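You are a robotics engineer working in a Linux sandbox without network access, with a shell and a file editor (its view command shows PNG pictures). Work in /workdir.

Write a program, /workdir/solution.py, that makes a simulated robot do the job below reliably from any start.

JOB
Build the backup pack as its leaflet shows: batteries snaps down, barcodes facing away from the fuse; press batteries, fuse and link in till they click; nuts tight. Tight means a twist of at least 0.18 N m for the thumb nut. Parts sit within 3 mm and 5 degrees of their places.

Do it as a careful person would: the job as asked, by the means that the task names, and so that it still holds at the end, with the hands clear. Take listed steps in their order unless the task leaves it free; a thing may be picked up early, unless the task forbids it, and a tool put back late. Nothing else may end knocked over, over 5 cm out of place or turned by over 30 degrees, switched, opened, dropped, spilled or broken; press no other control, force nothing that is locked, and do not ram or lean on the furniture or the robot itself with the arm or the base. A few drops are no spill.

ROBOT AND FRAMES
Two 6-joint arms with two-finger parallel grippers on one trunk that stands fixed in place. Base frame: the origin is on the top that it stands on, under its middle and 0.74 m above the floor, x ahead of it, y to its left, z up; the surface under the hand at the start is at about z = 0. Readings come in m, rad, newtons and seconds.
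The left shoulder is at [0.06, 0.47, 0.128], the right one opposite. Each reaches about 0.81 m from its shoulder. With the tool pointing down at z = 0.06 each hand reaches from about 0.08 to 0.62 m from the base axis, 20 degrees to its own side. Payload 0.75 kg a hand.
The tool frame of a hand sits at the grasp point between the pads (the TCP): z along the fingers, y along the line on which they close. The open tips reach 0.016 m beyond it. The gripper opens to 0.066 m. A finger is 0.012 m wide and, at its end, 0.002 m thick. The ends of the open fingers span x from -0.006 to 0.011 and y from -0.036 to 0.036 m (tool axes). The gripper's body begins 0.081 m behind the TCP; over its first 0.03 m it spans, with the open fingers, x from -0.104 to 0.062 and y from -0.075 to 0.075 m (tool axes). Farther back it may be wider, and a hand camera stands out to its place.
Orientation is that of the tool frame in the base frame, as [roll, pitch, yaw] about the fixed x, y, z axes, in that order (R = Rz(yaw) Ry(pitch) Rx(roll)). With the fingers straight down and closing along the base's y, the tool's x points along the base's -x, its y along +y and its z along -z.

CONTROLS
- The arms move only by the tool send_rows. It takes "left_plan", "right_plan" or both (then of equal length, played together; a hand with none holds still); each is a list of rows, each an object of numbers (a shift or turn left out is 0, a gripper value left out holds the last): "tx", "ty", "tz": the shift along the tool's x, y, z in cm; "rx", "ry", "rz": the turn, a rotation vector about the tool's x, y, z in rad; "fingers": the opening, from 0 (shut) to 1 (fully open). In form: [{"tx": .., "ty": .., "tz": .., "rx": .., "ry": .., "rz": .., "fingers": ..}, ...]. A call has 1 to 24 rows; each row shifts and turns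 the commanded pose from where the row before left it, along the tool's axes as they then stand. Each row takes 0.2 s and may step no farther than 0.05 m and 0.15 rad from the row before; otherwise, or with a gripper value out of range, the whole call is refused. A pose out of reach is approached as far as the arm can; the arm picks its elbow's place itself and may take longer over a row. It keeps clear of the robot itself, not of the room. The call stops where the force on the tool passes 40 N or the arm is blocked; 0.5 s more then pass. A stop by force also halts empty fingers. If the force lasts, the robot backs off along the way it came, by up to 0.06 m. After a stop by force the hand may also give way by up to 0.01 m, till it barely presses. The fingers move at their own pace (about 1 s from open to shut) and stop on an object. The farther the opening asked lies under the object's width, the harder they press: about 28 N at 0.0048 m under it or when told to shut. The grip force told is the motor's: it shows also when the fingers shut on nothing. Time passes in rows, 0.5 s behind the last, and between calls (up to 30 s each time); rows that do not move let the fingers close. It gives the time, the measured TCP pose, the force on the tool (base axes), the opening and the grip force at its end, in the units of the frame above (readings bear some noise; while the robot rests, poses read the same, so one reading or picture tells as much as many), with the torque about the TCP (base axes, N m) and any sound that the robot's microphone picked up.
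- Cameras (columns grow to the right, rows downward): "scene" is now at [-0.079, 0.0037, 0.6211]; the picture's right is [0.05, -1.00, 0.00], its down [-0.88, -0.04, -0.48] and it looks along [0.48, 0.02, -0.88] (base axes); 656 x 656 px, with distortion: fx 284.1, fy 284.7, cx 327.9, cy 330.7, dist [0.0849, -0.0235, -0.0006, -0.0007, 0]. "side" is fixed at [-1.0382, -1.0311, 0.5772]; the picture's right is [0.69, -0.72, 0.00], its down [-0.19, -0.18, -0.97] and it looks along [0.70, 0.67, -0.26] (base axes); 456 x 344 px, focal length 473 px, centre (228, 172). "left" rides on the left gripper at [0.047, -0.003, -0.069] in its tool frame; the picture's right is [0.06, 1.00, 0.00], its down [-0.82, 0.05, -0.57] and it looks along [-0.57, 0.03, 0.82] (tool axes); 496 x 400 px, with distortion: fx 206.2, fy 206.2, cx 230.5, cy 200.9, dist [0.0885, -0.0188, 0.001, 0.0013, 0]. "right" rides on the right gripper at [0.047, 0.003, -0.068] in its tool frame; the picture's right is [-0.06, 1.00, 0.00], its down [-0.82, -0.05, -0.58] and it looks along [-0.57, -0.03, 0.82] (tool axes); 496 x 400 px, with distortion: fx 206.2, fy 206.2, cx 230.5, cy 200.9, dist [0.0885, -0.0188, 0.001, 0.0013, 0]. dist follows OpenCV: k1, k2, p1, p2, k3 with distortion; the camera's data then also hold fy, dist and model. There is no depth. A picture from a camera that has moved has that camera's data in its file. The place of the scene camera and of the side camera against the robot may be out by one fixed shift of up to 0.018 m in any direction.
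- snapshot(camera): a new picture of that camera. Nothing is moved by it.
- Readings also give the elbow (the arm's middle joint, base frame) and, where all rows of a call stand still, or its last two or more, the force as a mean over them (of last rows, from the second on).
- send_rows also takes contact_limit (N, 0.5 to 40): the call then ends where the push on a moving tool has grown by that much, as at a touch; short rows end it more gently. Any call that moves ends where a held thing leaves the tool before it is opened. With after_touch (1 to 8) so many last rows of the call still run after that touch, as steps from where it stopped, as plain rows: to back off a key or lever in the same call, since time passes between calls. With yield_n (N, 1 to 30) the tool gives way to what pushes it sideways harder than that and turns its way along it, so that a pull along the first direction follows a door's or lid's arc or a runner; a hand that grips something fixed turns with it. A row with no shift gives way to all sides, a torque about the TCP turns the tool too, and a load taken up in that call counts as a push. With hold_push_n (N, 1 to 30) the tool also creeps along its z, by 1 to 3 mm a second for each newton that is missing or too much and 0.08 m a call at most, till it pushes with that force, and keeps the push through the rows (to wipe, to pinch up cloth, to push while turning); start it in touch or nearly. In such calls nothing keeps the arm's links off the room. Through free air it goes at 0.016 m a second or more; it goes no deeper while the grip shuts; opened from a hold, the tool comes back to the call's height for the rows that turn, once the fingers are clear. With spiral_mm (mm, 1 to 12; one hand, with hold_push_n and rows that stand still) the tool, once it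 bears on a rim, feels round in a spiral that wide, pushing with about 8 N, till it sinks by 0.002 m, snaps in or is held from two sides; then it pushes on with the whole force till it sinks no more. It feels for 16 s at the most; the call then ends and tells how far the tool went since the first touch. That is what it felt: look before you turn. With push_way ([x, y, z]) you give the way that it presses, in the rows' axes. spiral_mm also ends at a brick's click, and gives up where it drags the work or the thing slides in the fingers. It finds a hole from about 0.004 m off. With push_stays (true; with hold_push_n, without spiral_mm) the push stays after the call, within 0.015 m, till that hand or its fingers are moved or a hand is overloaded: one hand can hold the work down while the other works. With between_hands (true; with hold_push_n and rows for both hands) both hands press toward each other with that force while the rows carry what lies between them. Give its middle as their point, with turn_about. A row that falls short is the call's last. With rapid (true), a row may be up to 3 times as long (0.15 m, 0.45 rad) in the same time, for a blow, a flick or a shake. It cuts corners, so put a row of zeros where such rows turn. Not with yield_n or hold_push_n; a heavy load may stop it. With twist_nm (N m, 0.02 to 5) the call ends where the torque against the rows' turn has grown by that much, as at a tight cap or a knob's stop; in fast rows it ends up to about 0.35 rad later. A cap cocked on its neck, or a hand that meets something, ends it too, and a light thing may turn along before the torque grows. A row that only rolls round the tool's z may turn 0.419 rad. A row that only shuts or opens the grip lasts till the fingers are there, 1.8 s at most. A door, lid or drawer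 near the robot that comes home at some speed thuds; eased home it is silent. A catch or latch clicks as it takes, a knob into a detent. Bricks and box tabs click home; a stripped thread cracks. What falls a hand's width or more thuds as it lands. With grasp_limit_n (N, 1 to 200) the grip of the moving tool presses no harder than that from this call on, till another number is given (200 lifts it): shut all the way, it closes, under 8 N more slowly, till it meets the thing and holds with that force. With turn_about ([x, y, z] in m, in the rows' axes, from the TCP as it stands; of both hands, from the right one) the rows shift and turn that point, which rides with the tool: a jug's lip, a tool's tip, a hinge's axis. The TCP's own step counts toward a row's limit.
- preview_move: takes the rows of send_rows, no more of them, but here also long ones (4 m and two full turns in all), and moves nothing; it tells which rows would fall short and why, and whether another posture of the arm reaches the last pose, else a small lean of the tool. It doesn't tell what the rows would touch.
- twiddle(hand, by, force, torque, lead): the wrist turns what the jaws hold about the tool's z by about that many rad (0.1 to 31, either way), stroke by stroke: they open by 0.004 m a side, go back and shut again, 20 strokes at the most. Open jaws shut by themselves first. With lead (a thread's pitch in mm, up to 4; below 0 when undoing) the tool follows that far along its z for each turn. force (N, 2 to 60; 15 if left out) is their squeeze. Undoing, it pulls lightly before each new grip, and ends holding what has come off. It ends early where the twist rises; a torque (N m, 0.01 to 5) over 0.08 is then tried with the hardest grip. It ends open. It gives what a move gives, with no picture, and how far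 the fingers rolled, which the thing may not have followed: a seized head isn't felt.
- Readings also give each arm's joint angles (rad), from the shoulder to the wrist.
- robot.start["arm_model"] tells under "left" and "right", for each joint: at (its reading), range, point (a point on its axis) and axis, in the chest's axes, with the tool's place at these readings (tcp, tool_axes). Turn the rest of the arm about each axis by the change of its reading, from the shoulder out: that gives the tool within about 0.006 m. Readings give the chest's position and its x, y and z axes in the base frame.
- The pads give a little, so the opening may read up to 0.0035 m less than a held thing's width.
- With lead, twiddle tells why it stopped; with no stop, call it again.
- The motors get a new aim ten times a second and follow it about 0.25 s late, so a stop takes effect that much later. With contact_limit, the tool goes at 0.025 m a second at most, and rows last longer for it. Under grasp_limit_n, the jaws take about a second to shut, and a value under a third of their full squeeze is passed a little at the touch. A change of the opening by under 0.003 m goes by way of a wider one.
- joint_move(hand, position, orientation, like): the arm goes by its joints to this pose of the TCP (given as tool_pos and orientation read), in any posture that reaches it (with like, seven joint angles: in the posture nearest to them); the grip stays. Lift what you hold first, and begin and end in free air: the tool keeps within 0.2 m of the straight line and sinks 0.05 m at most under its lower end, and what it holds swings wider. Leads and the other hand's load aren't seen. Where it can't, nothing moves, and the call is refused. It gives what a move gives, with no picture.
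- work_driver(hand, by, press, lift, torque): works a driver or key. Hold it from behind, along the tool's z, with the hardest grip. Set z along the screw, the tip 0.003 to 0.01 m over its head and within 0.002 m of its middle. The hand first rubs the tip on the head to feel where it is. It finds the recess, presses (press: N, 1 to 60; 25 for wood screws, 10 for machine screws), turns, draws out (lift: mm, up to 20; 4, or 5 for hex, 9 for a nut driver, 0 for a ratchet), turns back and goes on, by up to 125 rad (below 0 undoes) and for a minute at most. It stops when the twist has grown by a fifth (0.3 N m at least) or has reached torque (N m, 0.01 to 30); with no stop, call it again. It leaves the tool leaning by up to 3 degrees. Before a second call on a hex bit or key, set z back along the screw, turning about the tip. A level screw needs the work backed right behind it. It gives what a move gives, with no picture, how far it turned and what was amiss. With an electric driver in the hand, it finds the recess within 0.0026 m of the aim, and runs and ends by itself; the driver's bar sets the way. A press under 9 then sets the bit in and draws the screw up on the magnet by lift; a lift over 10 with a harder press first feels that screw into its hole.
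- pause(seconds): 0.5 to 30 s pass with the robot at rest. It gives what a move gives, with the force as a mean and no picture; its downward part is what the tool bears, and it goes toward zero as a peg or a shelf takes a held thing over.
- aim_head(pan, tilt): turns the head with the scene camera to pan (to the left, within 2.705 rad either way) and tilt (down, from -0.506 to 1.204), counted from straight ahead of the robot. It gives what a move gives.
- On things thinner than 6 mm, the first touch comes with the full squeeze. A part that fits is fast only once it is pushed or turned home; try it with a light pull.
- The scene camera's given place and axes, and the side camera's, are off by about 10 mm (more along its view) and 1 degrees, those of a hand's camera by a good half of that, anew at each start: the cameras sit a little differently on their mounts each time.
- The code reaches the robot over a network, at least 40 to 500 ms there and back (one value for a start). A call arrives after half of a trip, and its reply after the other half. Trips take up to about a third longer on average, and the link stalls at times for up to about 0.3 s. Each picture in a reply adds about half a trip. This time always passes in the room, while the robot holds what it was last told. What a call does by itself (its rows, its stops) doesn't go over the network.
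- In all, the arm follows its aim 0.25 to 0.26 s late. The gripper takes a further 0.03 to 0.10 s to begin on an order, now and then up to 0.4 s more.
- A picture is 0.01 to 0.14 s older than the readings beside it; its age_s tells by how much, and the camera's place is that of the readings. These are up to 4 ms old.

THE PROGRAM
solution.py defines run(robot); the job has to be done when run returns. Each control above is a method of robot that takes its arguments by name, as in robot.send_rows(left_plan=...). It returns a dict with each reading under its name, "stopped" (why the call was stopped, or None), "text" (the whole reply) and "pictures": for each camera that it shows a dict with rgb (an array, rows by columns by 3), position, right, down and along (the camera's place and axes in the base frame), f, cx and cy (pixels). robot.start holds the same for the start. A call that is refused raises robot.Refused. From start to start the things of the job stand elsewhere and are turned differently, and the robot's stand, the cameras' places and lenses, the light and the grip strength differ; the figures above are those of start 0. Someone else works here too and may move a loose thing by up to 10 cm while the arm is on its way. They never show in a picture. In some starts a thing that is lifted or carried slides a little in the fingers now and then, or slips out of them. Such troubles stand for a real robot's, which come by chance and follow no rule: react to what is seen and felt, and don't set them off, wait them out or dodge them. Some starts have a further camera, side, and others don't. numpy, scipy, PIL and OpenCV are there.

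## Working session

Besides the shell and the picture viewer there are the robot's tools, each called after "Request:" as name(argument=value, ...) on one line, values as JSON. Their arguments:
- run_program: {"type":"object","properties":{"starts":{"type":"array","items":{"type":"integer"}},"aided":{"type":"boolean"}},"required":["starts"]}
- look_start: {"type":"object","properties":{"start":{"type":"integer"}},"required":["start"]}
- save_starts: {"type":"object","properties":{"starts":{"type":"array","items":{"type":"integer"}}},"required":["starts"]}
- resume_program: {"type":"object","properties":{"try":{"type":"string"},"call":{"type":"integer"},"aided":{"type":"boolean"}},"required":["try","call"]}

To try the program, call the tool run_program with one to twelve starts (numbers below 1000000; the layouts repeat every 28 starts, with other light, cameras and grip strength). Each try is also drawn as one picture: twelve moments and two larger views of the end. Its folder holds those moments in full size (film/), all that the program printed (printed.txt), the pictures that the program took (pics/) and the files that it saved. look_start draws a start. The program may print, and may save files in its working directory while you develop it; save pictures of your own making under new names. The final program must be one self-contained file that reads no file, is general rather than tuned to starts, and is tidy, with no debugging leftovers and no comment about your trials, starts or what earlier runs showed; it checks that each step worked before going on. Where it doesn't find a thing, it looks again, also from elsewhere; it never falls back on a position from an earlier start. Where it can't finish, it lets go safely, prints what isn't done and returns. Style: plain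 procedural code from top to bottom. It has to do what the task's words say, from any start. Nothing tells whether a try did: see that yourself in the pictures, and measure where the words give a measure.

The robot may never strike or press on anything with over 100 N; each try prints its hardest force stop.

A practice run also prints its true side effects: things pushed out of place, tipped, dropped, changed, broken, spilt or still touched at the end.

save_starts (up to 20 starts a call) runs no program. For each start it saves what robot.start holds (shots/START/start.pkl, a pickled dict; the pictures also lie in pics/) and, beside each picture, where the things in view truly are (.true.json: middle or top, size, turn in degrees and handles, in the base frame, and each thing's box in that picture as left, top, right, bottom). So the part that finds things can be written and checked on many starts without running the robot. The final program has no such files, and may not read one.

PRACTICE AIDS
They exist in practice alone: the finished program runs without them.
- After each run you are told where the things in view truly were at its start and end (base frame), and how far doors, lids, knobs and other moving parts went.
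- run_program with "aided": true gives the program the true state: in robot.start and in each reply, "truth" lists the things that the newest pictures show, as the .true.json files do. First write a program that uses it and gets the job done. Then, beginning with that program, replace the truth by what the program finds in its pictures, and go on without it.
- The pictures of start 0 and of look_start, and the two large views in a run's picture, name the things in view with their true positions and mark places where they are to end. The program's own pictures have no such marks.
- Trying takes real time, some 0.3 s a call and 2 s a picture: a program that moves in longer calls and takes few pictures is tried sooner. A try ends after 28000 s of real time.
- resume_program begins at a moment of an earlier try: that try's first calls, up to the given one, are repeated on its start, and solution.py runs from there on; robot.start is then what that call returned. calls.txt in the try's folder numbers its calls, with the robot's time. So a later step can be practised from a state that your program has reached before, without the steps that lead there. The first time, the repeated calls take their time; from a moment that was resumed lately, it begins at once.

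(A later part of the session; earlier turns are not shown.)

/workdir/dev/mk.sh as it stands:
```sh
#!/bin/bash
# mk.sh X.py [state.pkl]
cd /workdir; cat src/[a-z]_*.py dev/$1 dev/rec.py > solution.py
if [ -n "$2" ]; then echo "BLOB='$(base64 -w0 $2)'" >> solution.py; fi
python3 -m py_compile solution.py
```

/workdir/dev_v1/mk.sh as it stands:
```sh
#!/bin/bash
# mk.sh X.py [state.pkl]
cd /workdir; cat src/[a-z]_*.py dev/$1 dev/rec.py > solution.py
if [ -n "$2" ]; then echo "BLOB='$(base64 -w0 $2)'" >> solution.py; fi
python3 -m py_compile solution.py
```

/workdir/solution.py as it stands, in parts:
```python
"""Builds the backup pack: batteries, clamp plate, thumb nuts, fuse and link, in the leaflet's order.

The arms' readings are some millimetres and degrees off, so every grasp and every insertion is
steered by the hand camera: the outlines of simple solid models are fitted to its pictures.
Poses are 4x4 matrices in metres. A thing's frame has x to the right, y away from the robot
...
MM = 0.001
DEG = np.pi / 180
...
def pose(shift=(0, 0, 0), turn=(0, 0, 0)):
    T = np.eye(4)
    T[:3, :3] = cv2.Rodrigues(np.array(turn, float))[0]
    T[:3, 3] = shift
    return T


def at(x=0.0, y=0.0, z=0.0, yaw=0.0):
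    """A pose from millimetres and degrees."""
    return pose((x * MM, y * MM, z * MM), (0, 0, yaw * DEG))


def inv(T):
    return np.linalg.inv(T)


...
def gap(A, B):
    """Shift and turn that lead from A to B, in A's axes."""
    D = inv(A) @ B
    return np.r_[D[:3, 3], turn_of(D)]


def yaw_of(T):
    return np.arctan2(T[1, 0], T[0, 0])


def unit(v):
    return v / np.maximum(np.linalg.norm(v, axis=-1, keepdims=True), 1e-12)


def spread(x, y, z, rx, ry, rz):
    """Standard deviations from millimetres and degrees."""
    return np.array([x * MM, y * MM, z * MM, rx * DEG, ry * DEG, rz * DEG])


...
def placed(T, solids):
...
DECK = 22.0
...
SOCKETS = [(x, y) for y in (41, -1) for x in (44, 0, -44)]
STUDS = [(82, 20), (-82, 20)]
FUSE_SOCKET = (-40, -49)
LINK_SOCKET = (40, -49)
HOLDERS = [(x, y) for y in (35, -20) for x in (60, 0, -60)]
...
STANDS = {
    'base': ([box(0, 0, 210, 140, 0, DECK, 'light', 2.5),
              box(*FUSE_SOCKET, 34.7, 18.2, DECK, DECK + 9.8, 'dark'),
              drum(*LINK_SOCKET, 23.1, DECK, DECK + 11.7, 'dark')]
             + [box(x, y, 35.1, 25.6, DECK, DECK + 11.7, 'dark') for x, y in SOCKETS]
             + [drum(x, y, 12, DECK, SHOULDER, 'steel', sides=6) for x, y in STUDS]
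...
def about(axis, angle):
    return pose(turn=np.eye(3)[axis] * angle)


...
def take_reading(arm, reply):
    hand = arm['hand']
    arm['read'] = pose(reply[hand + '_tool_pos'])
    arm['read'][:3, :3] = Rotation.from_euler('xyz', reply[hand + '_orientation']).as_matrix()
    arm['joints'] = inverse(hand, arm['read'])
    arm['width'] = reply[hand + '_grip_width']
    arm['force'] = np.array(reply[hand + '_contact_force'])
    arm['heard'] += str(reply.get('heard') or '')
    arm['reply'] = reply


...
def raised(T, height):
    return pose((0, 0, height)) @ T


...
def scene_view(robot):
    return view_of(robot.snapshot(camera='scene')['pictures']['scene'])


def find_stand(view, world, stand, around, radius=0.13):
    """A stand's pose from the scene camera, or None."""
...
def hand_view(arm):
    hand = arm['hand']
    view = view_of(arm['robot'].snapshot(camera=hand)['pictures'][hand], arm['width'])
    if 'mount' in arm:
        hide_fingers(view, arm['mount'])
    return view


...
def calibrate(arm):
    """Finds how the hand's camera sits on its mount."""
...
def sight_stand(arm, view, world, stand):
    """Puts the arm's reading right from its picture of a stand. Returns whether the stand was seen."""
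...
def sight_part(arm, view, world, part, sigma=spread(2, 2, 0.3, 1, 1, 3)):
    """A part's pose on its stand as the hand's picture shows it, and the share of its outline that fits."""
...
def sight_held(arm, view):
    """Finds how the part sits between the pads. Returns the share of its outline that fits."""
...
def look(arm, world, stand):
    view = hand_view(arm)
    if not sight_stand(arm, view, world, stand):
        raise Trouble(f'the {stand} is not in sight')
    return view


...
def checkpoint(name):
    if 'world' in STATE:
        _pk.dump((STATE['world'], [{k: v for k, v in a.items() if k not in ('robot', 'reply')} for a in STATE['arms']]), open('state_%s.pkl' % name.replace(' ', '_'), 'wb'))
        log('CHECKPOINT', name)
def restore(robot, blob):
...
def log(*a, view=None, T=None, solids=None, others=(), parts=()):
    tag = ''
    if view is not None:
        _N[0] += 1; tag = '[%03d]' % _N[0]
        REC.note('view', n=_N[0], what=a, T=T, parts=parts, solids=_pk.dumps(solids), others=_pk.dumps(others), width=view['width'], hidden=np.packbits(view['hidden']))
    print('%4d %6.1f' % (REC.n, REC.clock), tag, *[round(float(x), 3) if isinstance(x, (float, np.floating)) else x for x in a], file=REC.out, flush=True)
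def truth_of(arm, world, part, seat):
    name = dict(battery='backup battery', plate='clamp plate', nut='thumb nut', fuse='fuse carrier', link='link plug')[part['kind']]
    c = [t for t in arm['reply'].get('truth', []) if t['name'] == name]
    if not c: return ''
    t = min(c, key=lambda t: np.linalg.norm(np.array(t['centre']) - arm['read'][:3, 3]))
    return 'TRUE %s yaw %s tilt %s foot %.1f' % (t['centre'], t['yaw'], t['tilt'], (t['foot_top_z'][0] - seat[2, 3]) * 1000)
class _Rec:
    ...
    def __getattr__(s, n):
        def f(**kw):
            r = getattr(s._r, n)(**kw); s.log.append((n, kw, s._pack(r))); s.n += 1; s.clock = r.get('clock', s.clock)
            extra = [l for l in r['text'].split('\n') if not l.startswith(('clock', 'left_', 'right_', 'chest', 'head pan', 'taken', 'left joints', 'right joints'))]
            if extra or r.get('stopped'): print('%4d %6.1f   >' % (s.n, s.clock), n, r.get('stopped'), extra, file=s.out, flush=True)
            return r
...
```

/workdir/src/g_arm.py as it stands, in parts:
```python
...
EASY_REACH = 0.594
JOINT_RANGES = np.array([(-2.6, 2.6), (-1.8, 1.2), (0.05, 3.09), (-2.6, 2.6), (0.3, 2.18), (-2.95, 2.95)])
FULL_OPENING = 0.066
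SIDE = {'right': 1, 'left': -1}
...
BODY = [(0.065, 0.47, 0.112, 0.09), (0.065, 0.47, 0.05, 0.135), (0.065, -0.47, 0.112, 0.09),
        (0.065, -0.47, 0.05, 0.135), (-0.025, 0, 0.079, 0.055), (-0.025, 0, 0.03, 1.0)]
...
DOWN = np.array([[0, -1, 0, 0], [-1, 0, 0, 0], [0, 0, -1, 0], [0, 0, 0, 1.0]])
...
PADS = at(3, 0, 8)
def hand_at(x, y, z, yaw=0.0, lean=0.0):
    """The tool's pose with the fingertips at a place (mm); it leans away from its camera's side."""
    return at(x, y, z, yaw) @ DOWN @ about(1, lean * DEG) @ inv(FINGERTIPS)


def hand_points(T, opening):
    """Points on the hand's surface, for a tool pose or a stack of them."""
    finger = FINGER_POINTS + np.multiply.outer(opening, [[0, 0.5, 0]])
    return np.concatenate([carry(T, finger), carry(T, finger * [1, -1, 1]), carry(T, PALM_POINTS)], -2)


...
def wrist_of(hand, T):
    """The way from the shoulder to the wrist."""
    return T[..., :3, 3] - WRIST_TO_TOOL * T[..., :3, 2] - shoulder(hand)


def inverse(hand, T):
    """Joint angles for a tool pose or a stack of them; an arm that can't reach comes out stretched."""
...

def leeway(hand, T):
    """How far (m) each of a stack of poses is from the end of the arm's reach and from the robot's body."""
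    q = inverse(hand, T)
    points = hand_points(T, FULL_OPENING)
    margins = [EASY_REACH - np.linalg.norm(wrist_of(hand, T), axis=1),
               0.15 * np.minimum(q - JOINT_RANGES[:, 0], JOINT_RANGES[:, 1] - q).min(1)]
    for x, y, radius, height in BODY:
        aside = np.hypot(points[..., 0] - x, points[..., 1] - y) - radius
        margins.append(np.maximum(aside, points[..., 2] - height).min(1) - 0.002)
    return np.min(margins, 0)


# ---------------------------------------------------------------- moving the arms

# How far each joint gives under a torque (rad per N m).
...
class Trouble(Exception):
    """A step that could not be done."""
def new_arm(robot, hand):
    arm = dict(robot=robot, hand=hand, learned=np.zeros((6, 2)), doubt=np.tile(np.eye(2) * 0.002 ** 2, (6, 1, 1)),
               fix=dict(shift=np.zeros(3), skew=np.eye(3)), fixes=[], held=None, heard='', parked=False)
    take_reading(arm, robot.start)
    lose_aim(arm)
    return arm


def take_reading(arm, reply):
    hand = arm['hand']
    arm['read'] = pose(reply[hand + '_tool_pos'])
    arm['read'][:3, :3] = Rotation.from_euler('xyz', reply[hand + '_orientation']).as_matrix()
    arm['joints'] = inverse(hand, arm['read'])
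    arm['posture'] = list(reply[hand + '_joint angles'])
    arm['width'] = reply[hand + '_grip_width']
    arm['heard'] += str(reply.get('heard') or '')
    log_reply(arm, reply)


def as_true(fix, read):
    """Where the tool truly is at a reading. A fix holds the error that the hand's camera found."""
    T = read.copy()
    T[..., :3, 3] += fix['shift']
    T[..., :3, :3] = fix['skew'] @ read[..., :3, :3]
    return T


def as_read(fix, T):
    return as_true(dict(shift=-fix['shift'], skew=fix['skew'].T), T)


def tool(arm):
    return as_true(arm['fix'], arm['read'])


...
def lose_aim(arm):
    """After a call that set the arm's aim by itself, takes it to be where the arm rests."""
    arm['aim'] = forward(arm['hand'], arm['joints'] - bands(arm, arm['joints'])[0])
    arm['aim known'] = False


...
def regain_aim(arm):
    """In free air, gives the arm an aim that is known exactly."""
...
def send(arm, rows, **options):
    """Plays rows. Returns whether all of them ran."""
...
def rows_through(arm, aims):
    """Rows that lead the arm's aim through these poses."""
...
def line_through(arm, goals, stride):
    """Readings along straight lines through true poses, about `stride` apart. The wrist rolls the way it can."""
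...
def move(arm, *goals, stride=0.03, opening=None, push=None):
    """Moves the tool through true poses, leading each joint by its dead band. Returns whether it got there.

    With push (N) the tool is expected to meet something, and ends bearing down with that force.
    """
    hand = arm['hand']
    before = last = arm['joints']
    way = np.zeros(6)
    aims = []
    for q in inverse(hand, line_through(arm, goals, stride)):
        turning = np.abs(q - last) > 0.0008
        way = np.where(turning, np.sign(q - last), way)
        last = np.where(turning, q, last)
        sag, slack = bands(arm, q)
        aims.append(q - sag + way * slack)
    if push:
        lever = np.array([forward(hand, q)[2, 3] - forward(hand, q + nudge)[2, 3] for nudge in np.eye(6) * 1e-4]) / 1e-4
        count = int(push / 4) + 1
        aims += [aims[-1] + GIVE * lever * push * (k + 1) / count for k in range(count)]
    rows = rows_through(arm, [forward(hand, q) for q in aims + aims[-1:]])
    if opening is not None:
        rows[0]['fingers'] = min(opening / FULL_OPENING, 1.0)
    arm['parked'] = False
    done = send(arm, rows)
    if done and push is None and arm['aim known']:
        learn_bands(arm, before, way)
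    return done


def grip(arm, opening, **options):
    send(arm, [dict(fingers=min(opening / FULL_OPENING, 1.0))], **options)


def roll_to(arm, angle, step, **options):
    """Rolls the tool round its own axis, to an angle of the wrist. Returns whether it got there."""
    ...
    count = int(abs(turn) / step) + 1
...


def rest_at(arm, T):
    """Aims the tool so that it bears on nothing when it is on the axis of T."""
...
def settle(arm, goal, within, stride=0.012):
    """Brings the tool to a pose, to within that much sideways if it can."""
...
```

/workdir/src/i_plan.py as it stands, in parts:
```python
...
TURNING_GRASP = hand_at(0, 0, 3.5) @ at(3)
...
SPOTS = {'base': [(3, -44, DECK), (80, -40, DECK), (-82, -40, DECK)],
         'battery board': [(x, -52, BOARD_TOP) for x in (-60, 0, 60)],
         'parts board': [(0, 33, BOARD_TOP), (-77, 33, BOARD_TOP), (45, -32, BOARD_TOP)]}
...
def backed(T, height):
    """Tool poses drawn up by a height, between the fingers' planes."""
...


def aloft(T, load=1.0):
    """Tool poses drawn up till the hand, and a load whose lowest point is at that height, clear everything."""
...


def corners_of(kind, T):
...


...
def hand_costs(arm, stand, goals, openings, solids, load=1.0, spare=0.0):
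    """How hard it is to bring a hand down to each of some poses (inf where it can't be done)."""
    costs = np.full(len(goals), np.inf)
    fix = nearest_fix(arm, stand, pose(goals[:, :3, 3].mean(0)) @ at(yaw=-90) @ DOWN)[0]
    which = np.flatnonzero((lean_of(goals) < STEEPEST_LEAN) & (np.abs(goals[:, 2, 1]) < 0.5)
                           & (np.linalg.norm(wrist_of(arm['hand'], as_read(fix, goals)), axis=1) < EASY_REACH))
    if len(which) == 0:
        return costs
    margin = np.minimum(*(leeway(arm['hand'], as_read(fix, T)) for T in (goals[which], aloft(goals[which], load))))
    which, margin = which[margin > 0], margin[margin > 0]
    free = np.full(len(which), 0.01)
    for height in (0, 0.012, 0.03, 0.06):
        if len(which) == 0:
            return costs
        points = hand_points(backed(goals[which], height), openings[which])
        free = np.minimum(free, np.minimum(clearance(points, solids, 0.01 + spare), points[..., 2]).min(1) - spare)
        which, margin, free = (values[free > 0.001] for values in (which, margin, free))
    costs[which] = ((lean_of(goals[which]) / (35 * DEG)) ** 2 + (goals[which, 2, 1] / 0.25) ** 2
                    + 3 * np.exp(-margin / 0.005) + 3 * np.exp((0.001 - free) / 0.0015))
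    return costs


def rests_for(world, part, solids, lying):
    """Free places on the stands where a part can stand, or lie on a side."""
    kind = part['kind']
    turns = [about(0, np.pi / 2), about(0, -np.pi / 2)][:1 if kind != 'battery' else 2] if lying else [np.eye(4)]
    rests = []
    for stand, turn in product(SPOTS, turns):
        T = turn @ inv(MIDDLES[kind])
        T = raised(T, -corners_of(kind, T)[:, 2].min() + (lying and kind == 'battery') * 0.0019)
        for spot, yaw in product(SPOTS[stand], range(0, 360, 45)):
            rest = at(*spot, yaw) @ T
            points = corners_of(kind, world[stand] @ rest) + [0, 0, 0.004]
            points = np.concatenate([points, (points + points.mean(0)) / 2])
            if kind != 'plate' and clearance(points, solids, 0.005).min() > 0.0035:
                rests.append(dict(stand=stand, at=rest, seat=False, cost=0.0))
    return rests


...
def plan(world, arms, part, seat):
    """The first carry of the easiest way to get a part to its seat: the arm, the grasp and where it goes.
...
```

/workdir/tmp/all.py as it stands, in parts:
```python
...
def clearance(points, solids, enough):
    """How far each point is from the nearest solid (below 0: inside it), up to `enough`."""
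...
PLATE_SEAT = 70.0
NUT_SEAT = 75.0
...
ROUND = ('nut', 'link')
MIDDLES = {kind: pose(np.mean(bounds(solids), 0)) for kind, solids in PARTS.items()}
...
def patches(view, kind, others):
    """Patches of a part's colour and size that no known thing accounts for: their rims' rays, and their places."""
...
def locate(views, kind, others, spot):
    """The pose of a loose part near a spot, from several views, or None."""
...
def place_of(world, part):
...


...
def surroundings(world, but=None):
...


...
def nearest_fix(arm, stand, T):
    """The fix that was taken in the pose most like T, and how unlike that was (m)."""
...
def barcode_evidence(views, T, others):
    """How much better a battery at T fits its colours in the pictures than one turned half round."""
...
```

```bash
cd /workdir; grep -h "heard" runs/0{17,18,19,20}*/log.txt | grep -o "heard: [a-z ,]*" | sort | uniq -c; grep -h -E "pressed|SEATED (fuse|link)" runs/0{14,19}*/log.txt runs/020_start27/log.txt | tail -8 | cut -c1-150; grep -h stroke runs/019_start11/log.txt runs/014*/log.txt| cut -c1-170 | head -24
python3 - <<'E'
p='/workdir/src/g_arm.py'; s=open(p).read()
a=s.index('def leeway'); b=s.index('# ---------------------------------------------------------------- moving the arms')
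s=s[:a]+'''def leeway(hand, T):
    """How far (m) each of a stack of poses is from the robot's body and from the end of the arm's reach."""
    q = inverse(hand, T)
    reach = np.minimum(EASY_REACH - np.linalg.norm(wrist_of(hand, T), axis=1),
                       0.15 * np.minimum(q - JOINT_RANGES[:, 0], JOINT_RANGES[:, 1] - q).min(1))
    margins = [np.where(reach > 0, reach, reach - 0.01)]
    points = hand_points(T, FULL_OPENING)
    for x, y, radius, height in BODY:
        aside = np.hypot(points[..., 0] - x, points[..., 1] - y) - radius
        margins.append(np.maximum(aside, points[..., 2] - height).min(1))
    return np.min(margins, 0)


'''+s[b:]
s=s.replace("rows[0]['fingers'] = min(opening / FULL_OPENING, 1.0)","rows[len(rows) // 3]['fingers'] = min(opening / FULL_OPENING, 1.0)")
open(p,'w').write(s)
p='/workdir/src/i_plan.py'; s=open(p).read()
s=s.replace("which, margin = which[margin > 0], margin[margin > 0]","which, margin = (values[margin > -0.006] for values in (which, margin))")
s=s.replace("""    kind = part['kind']
    turns = [about""","""    kind = part['kind']
    if kind == 'plate':
        return [dict(stand='parts board', at=STOCK['parts board'][0][1] @ at(yaw=yaw), seat=False, cost=0.0)
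                for yaw in (0, 180) if not lying]
    turns = [about""").replace("if kind != 'plate' and clearance","if clearance")
s+='''

def viewpoints(world, arms, stand, spot, count):
    """An arm, and poses in which its camera looks at a spot from different sides."""
    poses = [pose(spot) @ at(yaw=yaw_of(world[stand]) / DEG + yaw) @ hand_at(0, -back, 0, 0, lean)
             for yaw in range(0, 360, 30) for back in (35, 10, 60) for lean in (0, 15, -15, 30, -30)]
    poses = aloft(np.array(poses))
    eyes = (poses @ arms[0]['mount'])[:, :3, 3]
    sights = unit(spot - eyes)
    askew = np.arccos(np.sum(sights * (poses @ arms[0]['mount'])[:, :3, 2], 1))
    solids = surroundings(world)
    options = []
    for arm in arms:
        costs = hand_costs(arm, stand, poses, np.full(len(poses), FULL_OPENING), solids, spare=0.006)
        costs += (askew / (25 * DEG)) ** 4 + ((np.arccos(-sights[:, 2]) - 25 * DEG) / (12 * DEG)) ** 2
        costs += 0.3 * (1 + poses[:, :3, 0] @ world[stand][:3, 1])
        chosen, total = [], 0.0
        while len(chosen) < count and np.isfinite(costs.min()):
            k = np.argmin(costs)
            chosen.append(poses[k])
            total += costs[k] - 20
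            costs += 8 * np.exp(-(np.linalg.norm(sights - sights[k], axis=1) / 0.35) ** 2)
        options.append((total, arm, chosen))
    return min(options, key=lambda option: option[0])[1:]
'''
open(p,'w').write(s)
E
cat > src/j_handle.py <<'E'


# ---------------------------------------------------------------- getting about

# Halfway between the robot's pole and the far side of the stands, where the hand has room to turn.
OPEN_LINE = 0.18


def highest(arm, T):
    """The pose over T in which the hand and its load clear everything, or the highest that the arm reaches."""
    part = arm['held']
    top = aloft(T, corners_of(part['kind'], T @ part['at'])[:, 2].min() if part else 1.0)
    ladder = np.array([T + share * (top - T) for share in np.linspace(1, 0, 16)])
    return ladder[np.argmax(np.minimum(leeway(arm['hand'], as_read(arm['fix'], ladder)), -0.008))]


def in_the_open(arm, T):
    """An upright pose beside T with room all round, the wrist rolled as at T."""
    side = SIDE[arm['hand']]
    via = pose((OPEN_LINE, -side * np.clip(-side * T[1, 3], 0.02, 0.28), T[2, 3])) @ DOWN
    rolls = side * inverse(arm['hand'], as_read(arm['fix'], np.array([via, T])))[:, 5]
    return highest(arm, via @ about(2, rolls[1] - rolls[0]))


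def route(arm, world, start, end):
    """Poses that lead from start to end at a safe height, clear of the robot's body and of the leaflet."""
    leaflet = placed(world['leaflet'], STANDS['leaflet']) if 'leaflet' in world else []
    ways = []
    for vias in ([], [end], [start], [start, end]):
        goals = [start] + [in_the_open(arm, T) for T in vias] + [end]
        line = line_through(dict(arm, read=as_read(arm['fix'], start)), goals[1:], 0.02)
        free = clearance(hand_points(as_true(arm['fix'], line), FULL_OPENING), leaflet, 0.03).min(1) - 0.012
        margins = np.minimum(leeway(arm['hand'], line), free)
        ways.append((margins.min() - min(margins[0], margins[-1], 0.004), goals))
        if ways[-1][0] > -0.002:
            break
    if len(ways) > 1: log('detour', [round(w[0] * 1000, 1) for w in ways])
    return max(ways, key=lambda way: way[0])[1]


def travel(arm, world, stand, goal, opening=None, down=True):
    """Takes the tool up and across to over a pose near a stand, and down to it if asked."""
    up = highest(arm, tool(arm))
    if not arm['aim known']:
        move(arm, up, stride=0.02, push=0)
        regain_aim(arm)
    up = as_read(arm['fix'], up)
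    arm['fix'] = nearest_fix(arm, stand, goal)[0]
    goals = route(arm, world, as_true(arm['fix'], up), highest(arm, goal))
    if not move(arm, *goals, *[goal] * down, opening=opening):
        if np.linalg.norm((tool(arm) - (goal if down else goals[-1]))[:3, 3]) > 0.015:
            raise Trouble(f"the {arm['hand']} hand can't get to its place by the {stand}")


def park(arm, world):
    """Takes a hand out to its own side, clear of the work and of the scene camera's view."""
    if not arm['parked']:
        rest = pose((0.22, -0.34 * SIDE[arm['hand']], 0)) @ hand_at(0, 0, 150, -90)
        for _ in range(3):
            try:
                travel(arm, world, 'table', rest)
                break
            except Trouble as trouble:
                print(trouble)
        arm['parked'] = True


def take_turn(arm, world):
    """Parks the other arm, so that this one has the room to itself."""
    for other in world['arms']:
        if other is not arm:
            park(other, world)


def hover(arm, world, stand, goal, first, opening=None):
    """One step toward a pose from which to look. Where the readings' error isn't known yet, it stays high."""
    if first or np.linalg.norm(gap(goal, tool(arm))[:3]) > 0.012:
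        travel(arm, world, stand, goal, opening, down=not first or nearest_fix(arm, stand, goal)[1] < 0.11)
    else:
        move(arm, goal, stride=0.015)


def off_by(arm, goal):
    """How far the tool is from a pose, with its tilt counted in."""
    return np.linalg.norm((tool(arm) - goal)[:3, 3] * [1, 1, 0.5]) + 0.1 * np.linalg.norm(gap(goal, tool(arm))[3:])


def height_over(arm, goal):
    return (tool(arm) - goal)[2, 3]


# ---------------------------------------------------------------- picking and placing

NEAR_ITS_PLACE = spread(2.5, 2.5, 0.4, 1.2, 1.2, 3.5)
# How high above its seat a part first meets it, and how much deeper it is surely in.
RIMS = {'battery': (0.0118, 0.003), 'fuse': (0.0099, 0.003), 'link': (0.012, 0.003),
        'plate': (0.015, 0.005), 'nut': (0.010, 0.0022)}
DITHER = [(0, 0), (0, 0), (1.3, 0), (-1.3, 0), (0, 1.3), (0, -1.3)]


def lose(world, part, why):
    part.update(near=place_of(world, part)[:3, 3], on=None)
    raise Trouble(f"the {part['kind']} {why}")


def check_barcode(view, world, part):
    """Adds what a picture shows of a battery's barcode to what is known. Returns whether that still holds."""
    if part['kind'] != 'battery':
        return True
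    part['barcode'] += barcode_evidence([view], place_of(world, part), surroundings(world, part))
    if part['barcode'] >= 0:
        return True
    part.update(at=part['at'] @ at(yaw=180), barcode=-part['barcode'])
    return False


def over_top(world, part, goal):
    """How far the tool must be drawn up from a pose for its fingertips to clear a part."""
    return max(corners_of(part['kind'], place_of(world, part))[:, 2].max() - hand_points(goal, 0.0)[:, 2].min(), 0)


def pick(arm, world, part, grasp):
    """Shuts the fingers on a part."""
    stand = part['on']
    goal = place_of(world, part) @ grasp['at']
    above = over_top(world, part, goal)
    for attempt in range(5):
        hover(arm, world, stand, backed(goal, above + 0.016), attempt == 0, grasp['opening'])
        view = hand_view(arm)
        sure = sight_stand(arm, view, world, stand)
        seen = sight_part(view, world, part, NEAR_ITS_PLACE * (1 if sure else np.array([2.5, 2.5, 2, 1, 1, 1])))
        goal = place_of(world, part) @ grasp['at']
        if off_by(arm, backed(goal, above + 0.016)) < 0.006 and (seen or attempt > 1):
            break
    if not seen:
        lose(world, part, 'is not where it was')
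    if not check_barcode(view, world, part):
        raise Trouble('the battery stands the other way round')
    part['failures'].append((arm['hand'], goal))
    settle(arm, backed(goal, above + 0.003), max((grasp['opening'] - grasp['width']) / 2 - 0.0025, 0.0015))
    move(arm, goal, stride=0.008, push=0)
    log('at grasp', gap(goal, tool(arm)) / spread(1, 1, 1, 1, 1, 1), arm['force'])
    if np.linalg.norm(gap(goal @ PADS, tool(arm) @ PADS)[:3]) > 0.0055:
        raise Trouble(f"the fingers do not get round the {part['kind']}")
    grip(arm, 0)
    log('gripped', arm['width'] * 1000, gap(goal, tool(arm)) / spread(1, 1, 1, 1, 1, 1), arm['force'])
    if not -0.0035 < arm['width'] - grasp['width'] < 0.002:
        grip(arm, grasp['opening'])
        lose(world, part, 'was not between the fingers')
    miss = gap(goal @ PADS, tool(arm) @ PADS) * [1, 0, 1, 0, 1, 0]
    part.update(on='hand', at=PADS @ inv(pose(miss[:3], miss[3:])) @ inv(grasp['at'] @ PADS), width=arm['width'],
                opening=grasp['opening'])
    part['failures'].pop()
    arm['held'] = part


def line_up(arm, world, place, rim, within, aside=(0, 0)):
    """Brings the held part to just above where it first meets its place. Returns the tool's pose at the place."""
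    part, stand = arm['held'], place['stand']
    goal = world[stand] @ place['at'] @ inv(part['at'])
    for attempt in range(5):
        hover(arm, world, stand, raised(goal, rim + 0.013), attempt == 0 and off_by(arm, raised(goal, rim + 0.013)) > 0.012)
        view = hand_view(arm)
        seen = sight_held(arm, view)
        if not sight_stand(arm, view, world, stand):
            raise Trouble(f'the {stand} is not in sight')
        goal = world[stand] @ place['at'] @ inv(part['at'])
        if off_by(arm, raised(goal, rim + 0.013)) < 0.005 and (seen or attempt > 1):
            break
    if not seen and place['seat']:
        raise Trouble(f"the {part['kind']} does not sit as expected in the fingers")
    along = unit(np.cross(goal[:3, 1], (0, 0, 1)))
    goal = pose((aside[0] * along + aside[1] * goal[:3, 1]) * MM) @ goal
    settle(arm, raised(goal, rim + 0.0025), within, stride=0.005)
    return goal


def let_go(arm, world, place):
    """Opens the fingers on a part that stands in a place, and draws them up clear of it."""
    part = arm['held']
    move(arm, tool(arm), push=0)
    arm['held'] = None
    part.update(on=place['stand'], at=place['at'])
    grip(arm, min(part['opening'], part['width'] + 0.009))
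    move(arm, backed(tool(arm), over_top(world, part, tool(arm)) + 0.014), stride=0.012, push=0)


def put_down(arm, world, place):
    goal = line_up(arm, world, place, 0.008, 0.002)
    move(arm, raised(goal, -0.001), stride=0.004, push=1.5)
    log('put down', gap(world[place['stand']] @ place['at'], tool(arm) @ arm['held']['at']) / spread(1, 1, 1, 1, 1, 1), arm['force'])
    let_go(arm, world, place)


def enter(arm, world, place):
    """Gets the held part over the rim of its seat. Returns the tool's pose at the seat."""
    part = arm['held']
    rim, depth = RIMS[part['kind']]
    for aside in DITHER:
        goal = line_up(arm, world, place, rim, 0.0011, aside)
        move(arm, raised(goal, rim - depth - 0.0035), stride=0.003, push=0.1)
        log('entered', part['kind'], gap(world['base'] @ place['at'], tool(arm) @ part['at']) / spread(1, 1, 1, 1, 1, 1), arm['force'], truth_of(arm, part))
        if height_over(arm, goal) > rim - depth and part['kind'] != 'nut':
            send(arm, [{}] * 3, hold_push_n=5, spiral_mm=5, push_way=(-tool(arm)[2, :3]).tolist())
            lose_aim(arm)
            log('spiral', gap(world['base'] @ place['at'], tool(arm) @ part['at']) / spread(1, 1, 1, 1, 1, 1), arm['force'])
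        if height_over(arm, goal) <= rim - depth and np.linalg.norm((tool(arm) - goal)[:2, 3]) < 0.004:
            return goal
        move(arm, raised(tool(arm), rim + 0.01 - height_over(arm, goal)), stride=0.008, push=0)
        if not arm['aim known']:
            regain_aim(arm)
    raise Trouble(f"the {part['kind']} does not go into its place")


def clicked(arm):
    return 'snap' in arm['heard'] or 'click' in arm['heard']


def press_home(arm, world, place, goal):
    """Presses the held part into its socket till it clicks, and lets go."""
    part = arm['held']
    for force in (13, 19, 25):
        if not clicked(arm):
            move(arm, raised(tool(arm), -max(height_over(arm, goal), 0)), stride=0.004, push=force)
            log('pressed', force, gap(world['base'] @ place['at'], tool(arm) @ part['at']) / spread(1, 1, 1, 1, 1, 1), arm['force'], arm['heard'])
    part['clicked'] = part['clicked'] or clicked(arm)
    let_go(arm, world, place)
    if not part['clicked']:
        raise Trouble(f"the {part['kind']} has not clicked")


def lay_on(arm, world, place, goal):
    """Lowers the held plate along the studs till it lies on the batteries, and lets go."""
    move(arm, raised(tool(arm), -height_over(arm, goal)), stride=0.003, push=3)
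    log('down', gap(world['base'] @ place['at'], tool(arm) @ arm['held']['at']) / spread(1, 1, 1, 1, 1, 1), arm['force'])
    if height_over(arm, goal) > 0.003:
        raise Trouble('the plate does not go down the studs')
    let_go(arm, world, place)


# ---------------------------------------------------------------- the thumb nuts

STROKE = 2.85
PITCH = 0.001
NUT_OPENING = 0.038
TIGHTENING_TWIST = 0.25


def rolled(arm, T):
    """T, turned round its own z as the tool now is."""
    return T @ about(2, yaw_of(inv(T) @ tool(arm)))


def sight_nut(arm, world, nut):
    """With the hand above a nut on its stud, finds how high the nut is over its seat."""
    view = hand_view(arm)
    if not (sight_stand(arm, view, world, 'base') and sight_part(view, world, nut, spread(0.4, 0.4, 2.5, 1, 1, 1))):
        lose(world, nut, 'is not on its stud')
    log('nut at', nut['at'][:3, 3] / MM, truth_of(arm, nut))
    return nut['at'][2, 3] - NUT_SEAT * MM


def screw_down(arm, world, place):
    """Runs the held nut down its stud with a light grip, then tightens it with the full one."""
    nut, side = arm['held'], SIDE[arm['hand']]
    seat = world['base'] @ place['at']
    axis = seat @ at(yaw=round(yaw_of(inv(seat) @ tool(arm) @ inv(DOWN)) / DEG)) @ TURNING_GRASP
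    height = (tool(arm) @ nut['at'] - seat)[2, 3]
    arm['held'], stops = None, 0
    rest_at(arm, tool(arm))
    for stroke in range(18):
        nut.update(on='base', at=raised(place['at'], height))
        grip(arm, 0, grasp_limit_n=200 if stops else 10)
        gripped, begin = arm['width'] > 0.022, side * arm['joints'][5]
        if gripped and stops:
            free = roll_to(arm, min(begin + 0.9, STROKE), 0.05, twist_nm=TIGHTENING_TWIST)
        else:
            free = gripped and roll_to(arm, STROKE, 0.41, twist_nm=0.12)
        height = max(height - PITCH * (side * arm['joints'][5] - begin) / (2 * np.pi), 0)
        stops = 0 if free else stops + 1
        log('stroke', free, side * arm['joints'][5] - begin, height * 1000, (tool(arm) - axis)[:3, 3] * 1000, arm['width'] * 1000, arm['reply'][arm['hand'] + '_moment'])
        grip(arm, NUT_OPENING, grasp_limit_n=200)
        if not gripped or not arm['aim known'] or stroke == 1:
            move(arm, raised(rolled(arm, axis), height + 0.022), stride=0.01, push=0)
            regain_aim(arm)
            move(arm, raised(axis, height + 0.02), stride=0.01)
            nut['at'] = raised(place['at'], height)
            height = max(sight_nut(arm, world, nut), 0)
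            if stops >= 3:
                break
            settle(arm, raised(axis, height + 0.013), 0.0015, stride=0.006)
            move(arm, raised(axis, height + 0.0005), stride=0.006, push=0)
        rest_at(arm, raised(axis, height + 0.0005))
        if not stops or side * arm['joints'][5] > STROKE - 1:
            roll_to(arm, 0 if stops else -STROKE, 0.41)
    if stops < 3 or height > 0.002 or not gripped:
        raise Trouble('the nut is not tight')
E
cat > src/k_job.py <<'E'


# ---------------------------------------------------------------- finding things

# Where the search for each stand begins.
SEARCH_FROM = {'base': (0.16, 0.0), 'battery board': (0.16, 0.28), 'parts board': (0.16, -0.24), 'leaflet': (0.3, 0.05)}


def survey(robot, world):
    """Parks the hands and finds the stands with the scene camera. Returns its picture."""
    for arm in world['arms']:
        park(arm, world)
    view = scene_view(robot)
    for stand, (x, y) in SEARCH_FROM.items():
        around = world.get(stand, pose((x, y, 0), (0, 0, -90 * DEG)))
        found = find_stand(view, world, stand, around, 0.13)
        if found is None:
            found = find_stand(scene_view(robot), world, stand, around, 0.25)
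        if found is None and stand not in world:
            raise Trouble(f'the {stand} is not in sight')
        if found is not None and (stand not in world or np.any(np.abs(gap(around, found)) > spread(8, 8, 8, 3, 3, 3))):
            world[stand] = found
    return view


def look_from(arm, world, stand, goal):
    """A picture from a high pose, and whether the stand in it has shown where the camera truly is."""
    take_turn(arm, world)
    travel(arm, world, stand, goal, FULL_OPENING)
    view = hand_view(arm)
    return view, sight_stand(arm, view, world, stand)


def nearest_stand(world, spot):
    return min(SPOTS, key=lambda stand: clearance(spot[None] * [1, 1, 0], placed(world[stand], STANDS[stand][:1]), 1.0)[0])


def examine(world, part, spot):
    """Looks at a spot from several sides for a lost part. Returns whether it was found."""
    stand, kind = nearest_stand(world, spot), part['kind']
    arm, goals = viewpoints(world, world['arms'], stand, spot, 4)
    looks = [look_from(arm, world, stand, goal) for goal in sorted(goals, key=lambda T: inverse(arm['hand'], T)[5])]
    views = [view for view, sure in looks if sure] or [view for view, _ in looks[:1]]
    T = locate(views, kind, surroundings(world), spot)
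    if T is None:
        return False
    if kind in ROUND:
        upright = abs(T[2, 2]) > 0.995
        T = T @ about(2, -yaw_of(inv(world[stand]) @ T) * T[2, 2] if upright else -np.arctan2(T[2, 0], T[2, 1]))
    part.update(on=stand, at=inv(world[stand]) @ T, barcode=0.05, clicked=False)
    log('FOUND', kind, stand, (T @ MIDDLES[kind])[:3, 3] / MM, T[:3, 2], truth_of(arm, part))
    return True


def new_spots(view, world, part, tried):
    """Places in a picture where a lost part may lie, the nearest to where it was lost first."""
    spots = [spot for _, spot in patches(view, part['kind'], surroundings(world))]
    spots = [spot for spot in spots if np.linalg.norm((spot - part['near'])[:2]) < 0.4
             and all(np.linalg.norm(spot - other) > 0.025 for other in tried)]
    log('spots', [(spot / MM).round() for spot in spots], view=view)
    return sorted(spots, key=lambda spot: np.linalg.norm(spot - part['near']))[:3]


def find_part(robot, world, part):
    """Looks for a lost part with the scene camera, and then over the whole place with the hands' cameras."""
    view = survey(robot, world)
    over = [part['near'] * [1, 1, 0]] + [(world[stand] @ at(x, y))[:3, 3] for stand in SPOTS
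                                         for x in (-80, 80) for y in (-70, 70)]
    over.sort(key=lambda spot: np.linalg.norm(spot - part['near']))
    tried = []
    while True:
        for spot in new_spots(view, world, part, tried):
            tried.append(spot)
            if examine(world, part, spot):
                return
        goals = []
        while over and not goals:
            stand = nearest_stand(world, over[0])
            arm, goals = viewpoints(world, world['arms'], stand, over.pop(0), 1)
        if not goals:
            raise Trouble(f"the {part['kind']} is nowhere to be seen")
        view = look_from(arm, world, stand, goals[0])[0]


def get_to_know(world):
    """Lets each hand's camera see the stands that it works on, and reads the batteries' barcodes."""
    left, right = world['arms']
    for arm, stand, x, y in ((right, 'parts board', 0, 0), (right, 'base', 40, 0), (left, 'base', -30, 0),
                             (left, 'battery board', 0, HOLDERS[3][1]), (left, 'battery board', 0, HOLDERS[0][1])):
        for goal in viewpoints(world, [arm], stand, (world[stand] @ at(x, y, 30))[:3, 3], 3)[1]:
            view, sure = look_from(arm, world, stand, goal)
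            if sure:
                break
        for part in world['parts']:
            if part['on'] == stand == 'battery board' and sure and sight_part(view, world, part, NEAR_ITS_PLACE):
                check_barcode(view, world, part)


# ---------------------------------------------------------------- the job

ATTEMPTS = 16


def in_seat(world, part, seat):
    """Whether a part stands in its seat, though perhaps not fully home."""
    D = inv(world['base'] @ seat) @ place_of(world, part)
    rim, depth = RIMS[part['kind']]
    return (np.hypot(*D[:2, 3]) < 0.003 and D[2, 3] < rim - depth / 2 and D[2, 2] > 0.97
            and (part['kind'] in ROUND or D[0, 0] > 0.97 or (part['kind'] != 'battery' and D[0, 0] < -0.97)))


def carry_once(world, part, seat):
    """Takes a part one carry nearer to its seat. Returns whether it is in it now, fast and as it should be."""
    kind = part['kind']
    choice = plan(world, world['arms'], part, seat)
    if choice is None:
        lose(world, part, 'lies where neither hand can take it')
    arm, grasp, place = choice
    take_turn(arm, world)
    begun = place['seat'] and in_seat(world, part, seat)
    pick(arm, world, part, grasp)
    arm['heard'] = ''
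    if begun:
        goal = world['base'] @ place['at'] @ inv(part['at'])
    else:
        part['clicked'] = False
        move(arm, backed(tool(arm), 0.022), stride=0.008, push=0)
        injected(arm, world, part, place)
        if not place['seat']:
            put_down(arm, world, place)
            return False
        goal = enter(arm, world, place)
    if kind == 'nut':
        screw_down(arm, world, place)
        return True
    (lay_on if kind == 'plate' else press_home)(arm, world, place, goal)
    view = hand_view(arm)
    if not (sight_stand(arm, view, world, 'base') and sight_part(view, world, part, spread(1, 1, 0.3, 1, 1, 1.5))):
        lose(world, part, 'is not seen in its place')
    log('SEATED', kind, gap(place['at'], part['at']) / spread(1, 1, 1, 1, 1, 1), truth_of(arm, part))
    return check_barcode(view, world, part) and in_seat(world, part, seat)


def free_hand(arm, world):
    """Puts down what a hand holds, on the rest that is easiest to get to."""
    part = arm['held']
    solids = surroundings(world)
    rests = rests_for(world, part, solids, False) + rests_for(world, part, solids, True)
    goals = np.array([world[rest['stand']] @ rest['at'] @ inv(part['at']) for rest in rests])
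    costs = hand_costs(arm, 'base', goals, np.full(len(goals), part['opening']), solids, load=0.008)
    for k in np.argsort(costs)[:3]:
        try:
            if arm['held'] and np.isfinite(costs[k]):
                put_down(arm, world, rests[k])
        except Trouble as trouble:
            print(trouble)
    if arm['held']:
        travel(arm, world, 'base', in_the_open(arm, tool(arm)))
        send(arm, rows_through(arm, [raised(arm['aim'], -0.11)]), contact_limit=6)
        arm['held'] = None
        part.update(on=None, near=tool(arm)[:3, 3])
        grip(arm, part['opening'])


def fit_part(robot, world, part, seat):
    """Gets a part into its seat, looking again and beginning anew after each mishap. Returns whether it is there."""
    for _ in range(ATTEMPTS):
        try:
            for arm in world['arms']:
                if arm['held']:
                    survey(robot, world)
                    free_hand(arm, world)
            if part['on'] is None:
                find_part(robot, world, part)
            if carry_once(world, part, seat):
                return True
        except Trouble as trouble:
            print(trouble)
            log('TROUBLE', trouble)
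            if 'nowhere' in str(trouble):
                break
    return False


def steps_of(world):
    """The leaflet's steps: what goes where on the base."""
    seats = ([('battery', at(x, y, DECK)) for x, y in SOCKETS] + [('clamp plate', at(0, STUDS[0][1], PLATE_SEAT))]
             + [('thumb nut', at(x, y, NUT_SEAT)) for x, y in STUDS]
             + [('fuse', at(*FUSE_SOCKET, DECK)), ('link', at(*LINK_SOCKET, DECK))])
    return [(name, part, seat) for part, (name, seat) in zip(world['parts'], seats)]


def get_ready(robot, world):
    survey(robot, world)
    for arm in world['arms']:
        calibrate(arm)
    get_to_know(world)


def new_world(robot):
    return dict(arms=[new_arm(robot, hand) for hand in ('left', 'right')],
                parts=[dict(kind=kind, on=stand, at=T, failures=[], barcode=0.0, clicked=False)
                       for stand in STOCK for kind, T in STOCK[stand]])


def finish(world, steps):
    for arm in world['arms']:
        try:
            if arm['held']:
                free_hand(arm, world)
        except Trouble as trouble:
            print(trouble)
        park(arm, world)
    print('Not done: ' + ', '.join(name for name, *_ in steps) if steps else 'The backup pack is built.')


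def run(robot):
    world = new_world(robot)
    steps = steps_of(world)
    try:
        get_ready(robot, world)
        checkpoint(world, 'ready')
        while steps and fit_part(robot, world, *steps[0][1:]):
            steps.pop(0)
            checkpoint(world, 'step%d' % (11 - len(steps)))
    except Trouble as trouble:
        print(trouble)
    finish(world, steps)
E
cat > dev/rec.py <<'E'


# ---- development only: record every call ----
import pickle as _pk, os as _os, time as _time
np.set_printoptions(precision=2, suppress=True, linewidth=200)
_N = [0]
if 'injected' not in globals():
    def injected(*a): pass
def log_reply(arm, reply):
    arm['reply'] = reply; arm['force'] = np.array(reply[arm['hand'] + '_contact_force'])
def checkpoint(world, name):
    keep = [(a.pop('robot'), a.pop('reply')) for a in world['arms']]
    _pk.dump(world, open('state_%s.pkl' % name.replace(' ', '_'), 'wb'))
    for a, (r, p) in zip(world['arms'], keep): a.update(robot=r, reply=p)
    log('CHECKPOINT', name, 'cpu %.0f' % _time.process_time())
def restore(robot, blob):
    import base64
    world = _pk.loads(base64.b64decode(blob))
    for a in world['arms']:
        a['robot'] = robot; a['reply'] = robot.start
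        if a['hand'] + '_tool_pos' in robot.start: take_reading(a, robot.start)
    return world
_view_of = view_of
def view_of(picture, width=None):
    v = _view_of(picture, width); v['shot'] = picture.get('shot'); return v
def log(*a, view=None, T=None, solids=None, others=()):
    tag = ''
    if view is not None:
        _N[0] += 1; tag = '[%03d]' % _N[0]
        REC.note('view', n=_N[0], what=a, T=T, solids=_pk.dumps(solids), others=_pk.dumps(others), width=view['width'], hidden=np.packbits(view['hidden']), camera=view['camera'], held=_pk.dumps(view['held']), shot=view['shot'])
    print('%4d %6.1f' % (REC.n, REC.clock), tag, *[round(float(x), 3) if isinstance(x, (float, np.floating)) else x for x in a], file=REC.out, flush=True)
def truth_of(arm, part):
    name = dict(battery='backup battery', plate='clamp plate', nut='thumb nut', fuse='fuse carrier', link='link plug')[part['kind']]
    c = [t for t in REC.truth if t['name'] == name]
    if not c: return ''
    t = min(c, key=lambda t: np.linalg.norm(np.array(t['centre']) - arm['read'][:3, 3]) - 0.2 * (t['tilt'] > 20))
    return 'TRUE %s yaw %s tilt %s foot %.0f' % (t['centre'], t['yaw'], t['tilt'], t['foot_top_z'][0] * 1000)
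class _Rec:
    def __init__(s, robot):
        s._r = robot; s.start = robot.start; s.Refused = robot.Refused; s.log = [('start', {}, s._pack(robot.start))]; s.n = 0; s.clock = 0; s.shots = 0; s.truth = []
        s.out = open('log.txt', 'w')
    def _pack(s, r):
        r = dict(r); pics = {}
        for c, p in r.get('pictures', {}).items():
            p = dict(p); p['png'] = cv2.imencode('.jpg', p.pop('rgb'), [cv2.IMWRITE_JPEG_QUALITY, 97, cv2.IMWRITE_JPEG_SAMPLING_FACTOR, cv2.IMWRITE_JPEG_SAMPLING_FACTOR_444])[1]; pics[c] = p
        r['pictures'] = pics
        return r
    def note(s, kind, **kw):
        s.log.append(('note', dict(kw, kind=kind), {}))
    def __getattr__(s, n):
        def f(**kw):
            r = getattr(s._r, n)(**kw); s.n += 1; s.clock = r.get('clock', s.clock); s.truth = r.get('truth') or s.truth
            if n == 'snapshot':
                s.shots += 1
                for p in r['pictures'].values(): p['shot'] = s.shots
            s.log.append((n, kw, s._pack(r)))
            extra = [l for l in r['text'].split('\n') if not l.startswith(('clock', 'left_', 'right_', 'chest', 'head pan', 'taken', 'left joints', 'right joints'))]
            if extra or r.get('stopped'): print('%4d %6.1f   >' % (s.n, s.clock), n, extra, file=s.out, flush=True)
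            return r
        return f
_run = run
REC = None
def run(robot):
    global REC
    REC = _Rec(robot)
    try:
        _run(REC)
    finally:
        _pk.dump(REC.log, open('log.pkl', 'wb'))
E
echo > dev/none.py; dev/mk.sh none.py; python3 -m pyflakes solution.py 2>&1 | head
```

```text
     35 heard: snap
      1 heard: thud
 247  811.8  pressed 13 [-0.06  0.85 -0.51  0.21  0.03 -0.04] [-0.4 -1.  13.5] snap
 248  811.8  SEATED link [ 40. -49.] [ 0.02  0.   -0.53  0.29 -0.13  0.15]
  30   43.2  pressed 13 [-0.28 -0.18  0.06  0.1  -0.41  0.22] [-0.3  2.2 15.1] snap
  49   72.4  pressed 13 [-0.45  0.65 -0.4   0.1   0.31 -0.01] [ 0.3  0.9 14. ] snap
  66  103.9  pressed 13 [-0.05  0.38  0.08 -0.22 -0.04  0.61] [-0.2  1.5 16.5] snap
  85  132.1  pressed 13 [-0.28  0.13 -0.35 -0.02  0.29  0.52] [-0.5  3.4 12.6] snap
 100  155.0  pressed 13 [-0.3   1.09 -0.54  0.05 -0.2   0.04] [ 1.1 -1.4 10.2] snap
 123  190.1  pressed 13 [-0.28  0.08  0.03 -0.08  0.45 -0.05] [-2.2  4.4 12.3] snap
  31  340.2  stroke False 1.359 1.359 [15.95 -9.72 -1.38] 26.0 [-0.05, 0.08, 0.04] [([0.195, -0.035, 0.085], -86.0)]
  40  358.1  stroke True 2.249 0.89 [ 0.99 -0.18  3.08] 5.2 [-0.03, 0.06, 0.06] [([0.202, -0.024, 0.082], -70.0)]
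  45  371.2  stroke True 7.934 5.685 [1.29 0.12 2.98] 5.5 [-0.02, 0.06, 0.03] []
  50  384.1  stroke True 13.618 5.683 [1.19 0.02 3.18] 5.7 [-0.02, 0.05, 0.03] []
  55  396.6  stroke True 19.305 5.687 [ 1.19 -0.38  3.08] 5.6 [-0.08, 0.05, 0.03] []
  60  409.9  stroke True 24.995 5.691 [ 1.19 -0.38  3.58] 5.5 [-0.03, 0.02, 0.06] []
  65  423.0  stroke True 30.68 5.685 [ 1.19 -0.48  3.28] 5.6 [0.0, 0.0, 0.06] []
  70  435.6  stroke True 36.368 5.687 [ 1.19 -0.08  3.48] 5.8 [-0.04, 0.01, 0.04] []
  75  449.1  stroke True 42.057 5.689 [ 1.19 -0.08  3.38] 5.7 [-0.06, 0.07, 0.02] []
  80  462.2  stroke True 47.747 5.69 [1.09 0.02 4.18] 5.7 [0.06, -0.04, 0.05] []
  85  475.5  stroke True 53.431 5.685 [1.09 0.12 4.08] 5.4 [-0.05, 0.07, 0.01] []
  90  488.9  stroke True 59.113 5.682 [1.29 0.12 4.48] 5.3 [-0.04, -0.01, 0.03] []
  95  502.1  stroke True 64.789 5.675 [1.19 0.22 3.88] 5.4 [0.0, 0.05, 0.03] []
 100  514.6  stroke True 70.468 5.679 [1.09 0.12 3.68] 5.6 [-0.07, -0.01, 0.03] []
 105  527.0  stroke True 76.157 5.689 [1.19 0.42 3.98] 5.9 [0.03, 0.01, 0.04] []
 110  539.6  stroke True 81.84 5.683 [1.09 0.12 3.78] 5.8 [-0.05, 0.01, 0.06] []
 115  552.6  stroke True 87.532 5.692 [1.19 0.32 3.88] 5.7 [-0.06, 0.04, 0.06] []
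 120  565.9  stroke True 93.226 5.694 [ 1.19 -0.38  3.68] 5.4 [-0.02, 0.03, 0.04] []
 125  578.5  stroke True 98.911 5.685 [1.09 0.42 4.08] 5.6 [-0.05, -0.04, 0.04] []
 130  591.7  stroke True 104.604 5.693 [ 1.09 -0.58  3.88] 5.6 [-0.04, 0.04, 0.04] []
 152  635.1  stroke True 3.953 3.953 [-2.73 -1.32  9.56] 26.4 [0.04, -0.01, 0.03] [([0.188, 0.135, 0.093], 132.0)]
 157  646.7  stroke True 9.638 5.685 [-0.83 -0.12  9.96] 24.6 [-0.03, 0.07, 0.06] [([0.19, 0.136, 0.088], -69.0)]
 162  658.2  stroke True 15.323 5.685 [-0.33 -0.82  9.36] 24.6 [0.01, 0.03, 0.07] [([0.19, 0.136, 0.087], -25.0)]
 167  670.0  stroke True 21.015 5.692 [-0.33 -0.82  8.56] 24.7 [0.0, 0.08, 0.06] [([0.19, 0.136, 0.086], 20.0)]
python3.13: No module named pyflakes
```

```bash
cd /workdir; for r in 014_start4 015_start4 017_start11 018_start11 020_start26 020_start7 020_start27; do echo $r; grep -h -E "stroke|nut" runs/$r/log.txt | grep -E "stroke False|entered|stopped" | cut -c1-190 | tail -6; done; grep -h stroke runs/015_start4/log.txt | cut -c1-150 | tail -12
```

```text
014_start4
015_start4
017_start11
  22  500.4   > twiddle the grip shut on nothing ['fingers rolled: 6.458', 'strokes: 3', 'stopped: the grip shut on nothing']
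018_start11
020_start26
 291  474.8  entered nut [ 1.71  0.56  8.83  0.08 -0.45 -0.14] [-0.7  2.8 11.8] TRUE [0.186, 0.115, 0.092] yaw -28.0 tilt 1 foot 10.4
 296  481.3  entered nut [1.09 0.75 8.37 0.01 0.02 0.05] [ 0.   3.  11.8] TRUE [0.186, 0.116, 0.092] yaw -28.0 tilt 1 foot 9.4
 301  487.7  entered nut [ 0.87  0.92  8.45  0.26 -0.13  0.03] [-1.   2.2 12.3] TRUE [0.187, 0.116, 0.092] yaw -28.0 tilt 2 foot 9.4
 306  494.1  entered nut [ 0.78  0.68  8.46  0.16 -0.34 -0.14] [-0.8  3.  11. ] TRUE [0.187, 0.116, 0.092] yaw -28.0 tilt 2 foot 9.4
 312  501.6  entered nut [ 0.57  0.11  8.55  0.04  0.04 -0.1 ] [-1.6  4.1 13.3] TRUE [0.186, 0.116, 0.092] yaw -28.0 tilt 2 foot 9.4
 317  508.2  entered nut [0.49 0.4  8.8  0.14 0.06 0.32] [-0.5  3.1 13.7] TRUE [0.186, 0.116, 0.092] yaw -27.0 tilt 2 foot 9.4
020_start7
 190  282.1  entered nut [ 0.4   1.14  7.66  0.26 -0.15  0.01] [ 0.  -3.2 12.2] TRUE [0.164, -0.098, 0.092] yaw -1.0 tilt 0 foot 10.4
020_start27
 178  273.5  entered nut [-0.85 -0.54  8.57 -0.01 -0.03  0.1 ] [-2.4 -2.5 12.2] TRUE [0.208, -0.085, 0.092] yaw 13.0 tilt 1 foot 10.4
 183  280.8  entered nut [-1.45 -0.34  8.93 -0.19  0.31 -0.17] [-1.5 -2.  11.1] TRUE [0.209, -0.085, 0.092] yaw 12.0 tilt 1 foot 10.4
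 190  289.6  entered nut [-1.2   0.81  8.56  0.04  0.15  0.16] [-0.6 -3.5 11. ] TRUE [0.209, -0.086, 0.092] yaw 13.0 tilt 1 foot 10.4
 196  297.9  entered nut [-1.35  0.92  8.64 -0.1   0.22 -0.03] [-2.1 -3.3 12.1] TRUE [0.209, -0.087, 0.092] yaw 12.0 tilt 1 foot 10.4
 204  308.0  entered nut [-1.58  0.47  8.85 -0.27  0.31 -0.3 ] [-1.  -1.7 11.5] TRUE [0.209, -0.086, 0.092] yaw 12.0 tilt 1 foot 9.4
 212  318.2  entered nut [-1.54  0.87  8.73 -0.2   0.34 -0.17] [-0.5 -2.7 10.6] TRUE [0.209, -0.086, 0.092] yaw 12.0 tilt 1 foot 9.4
```

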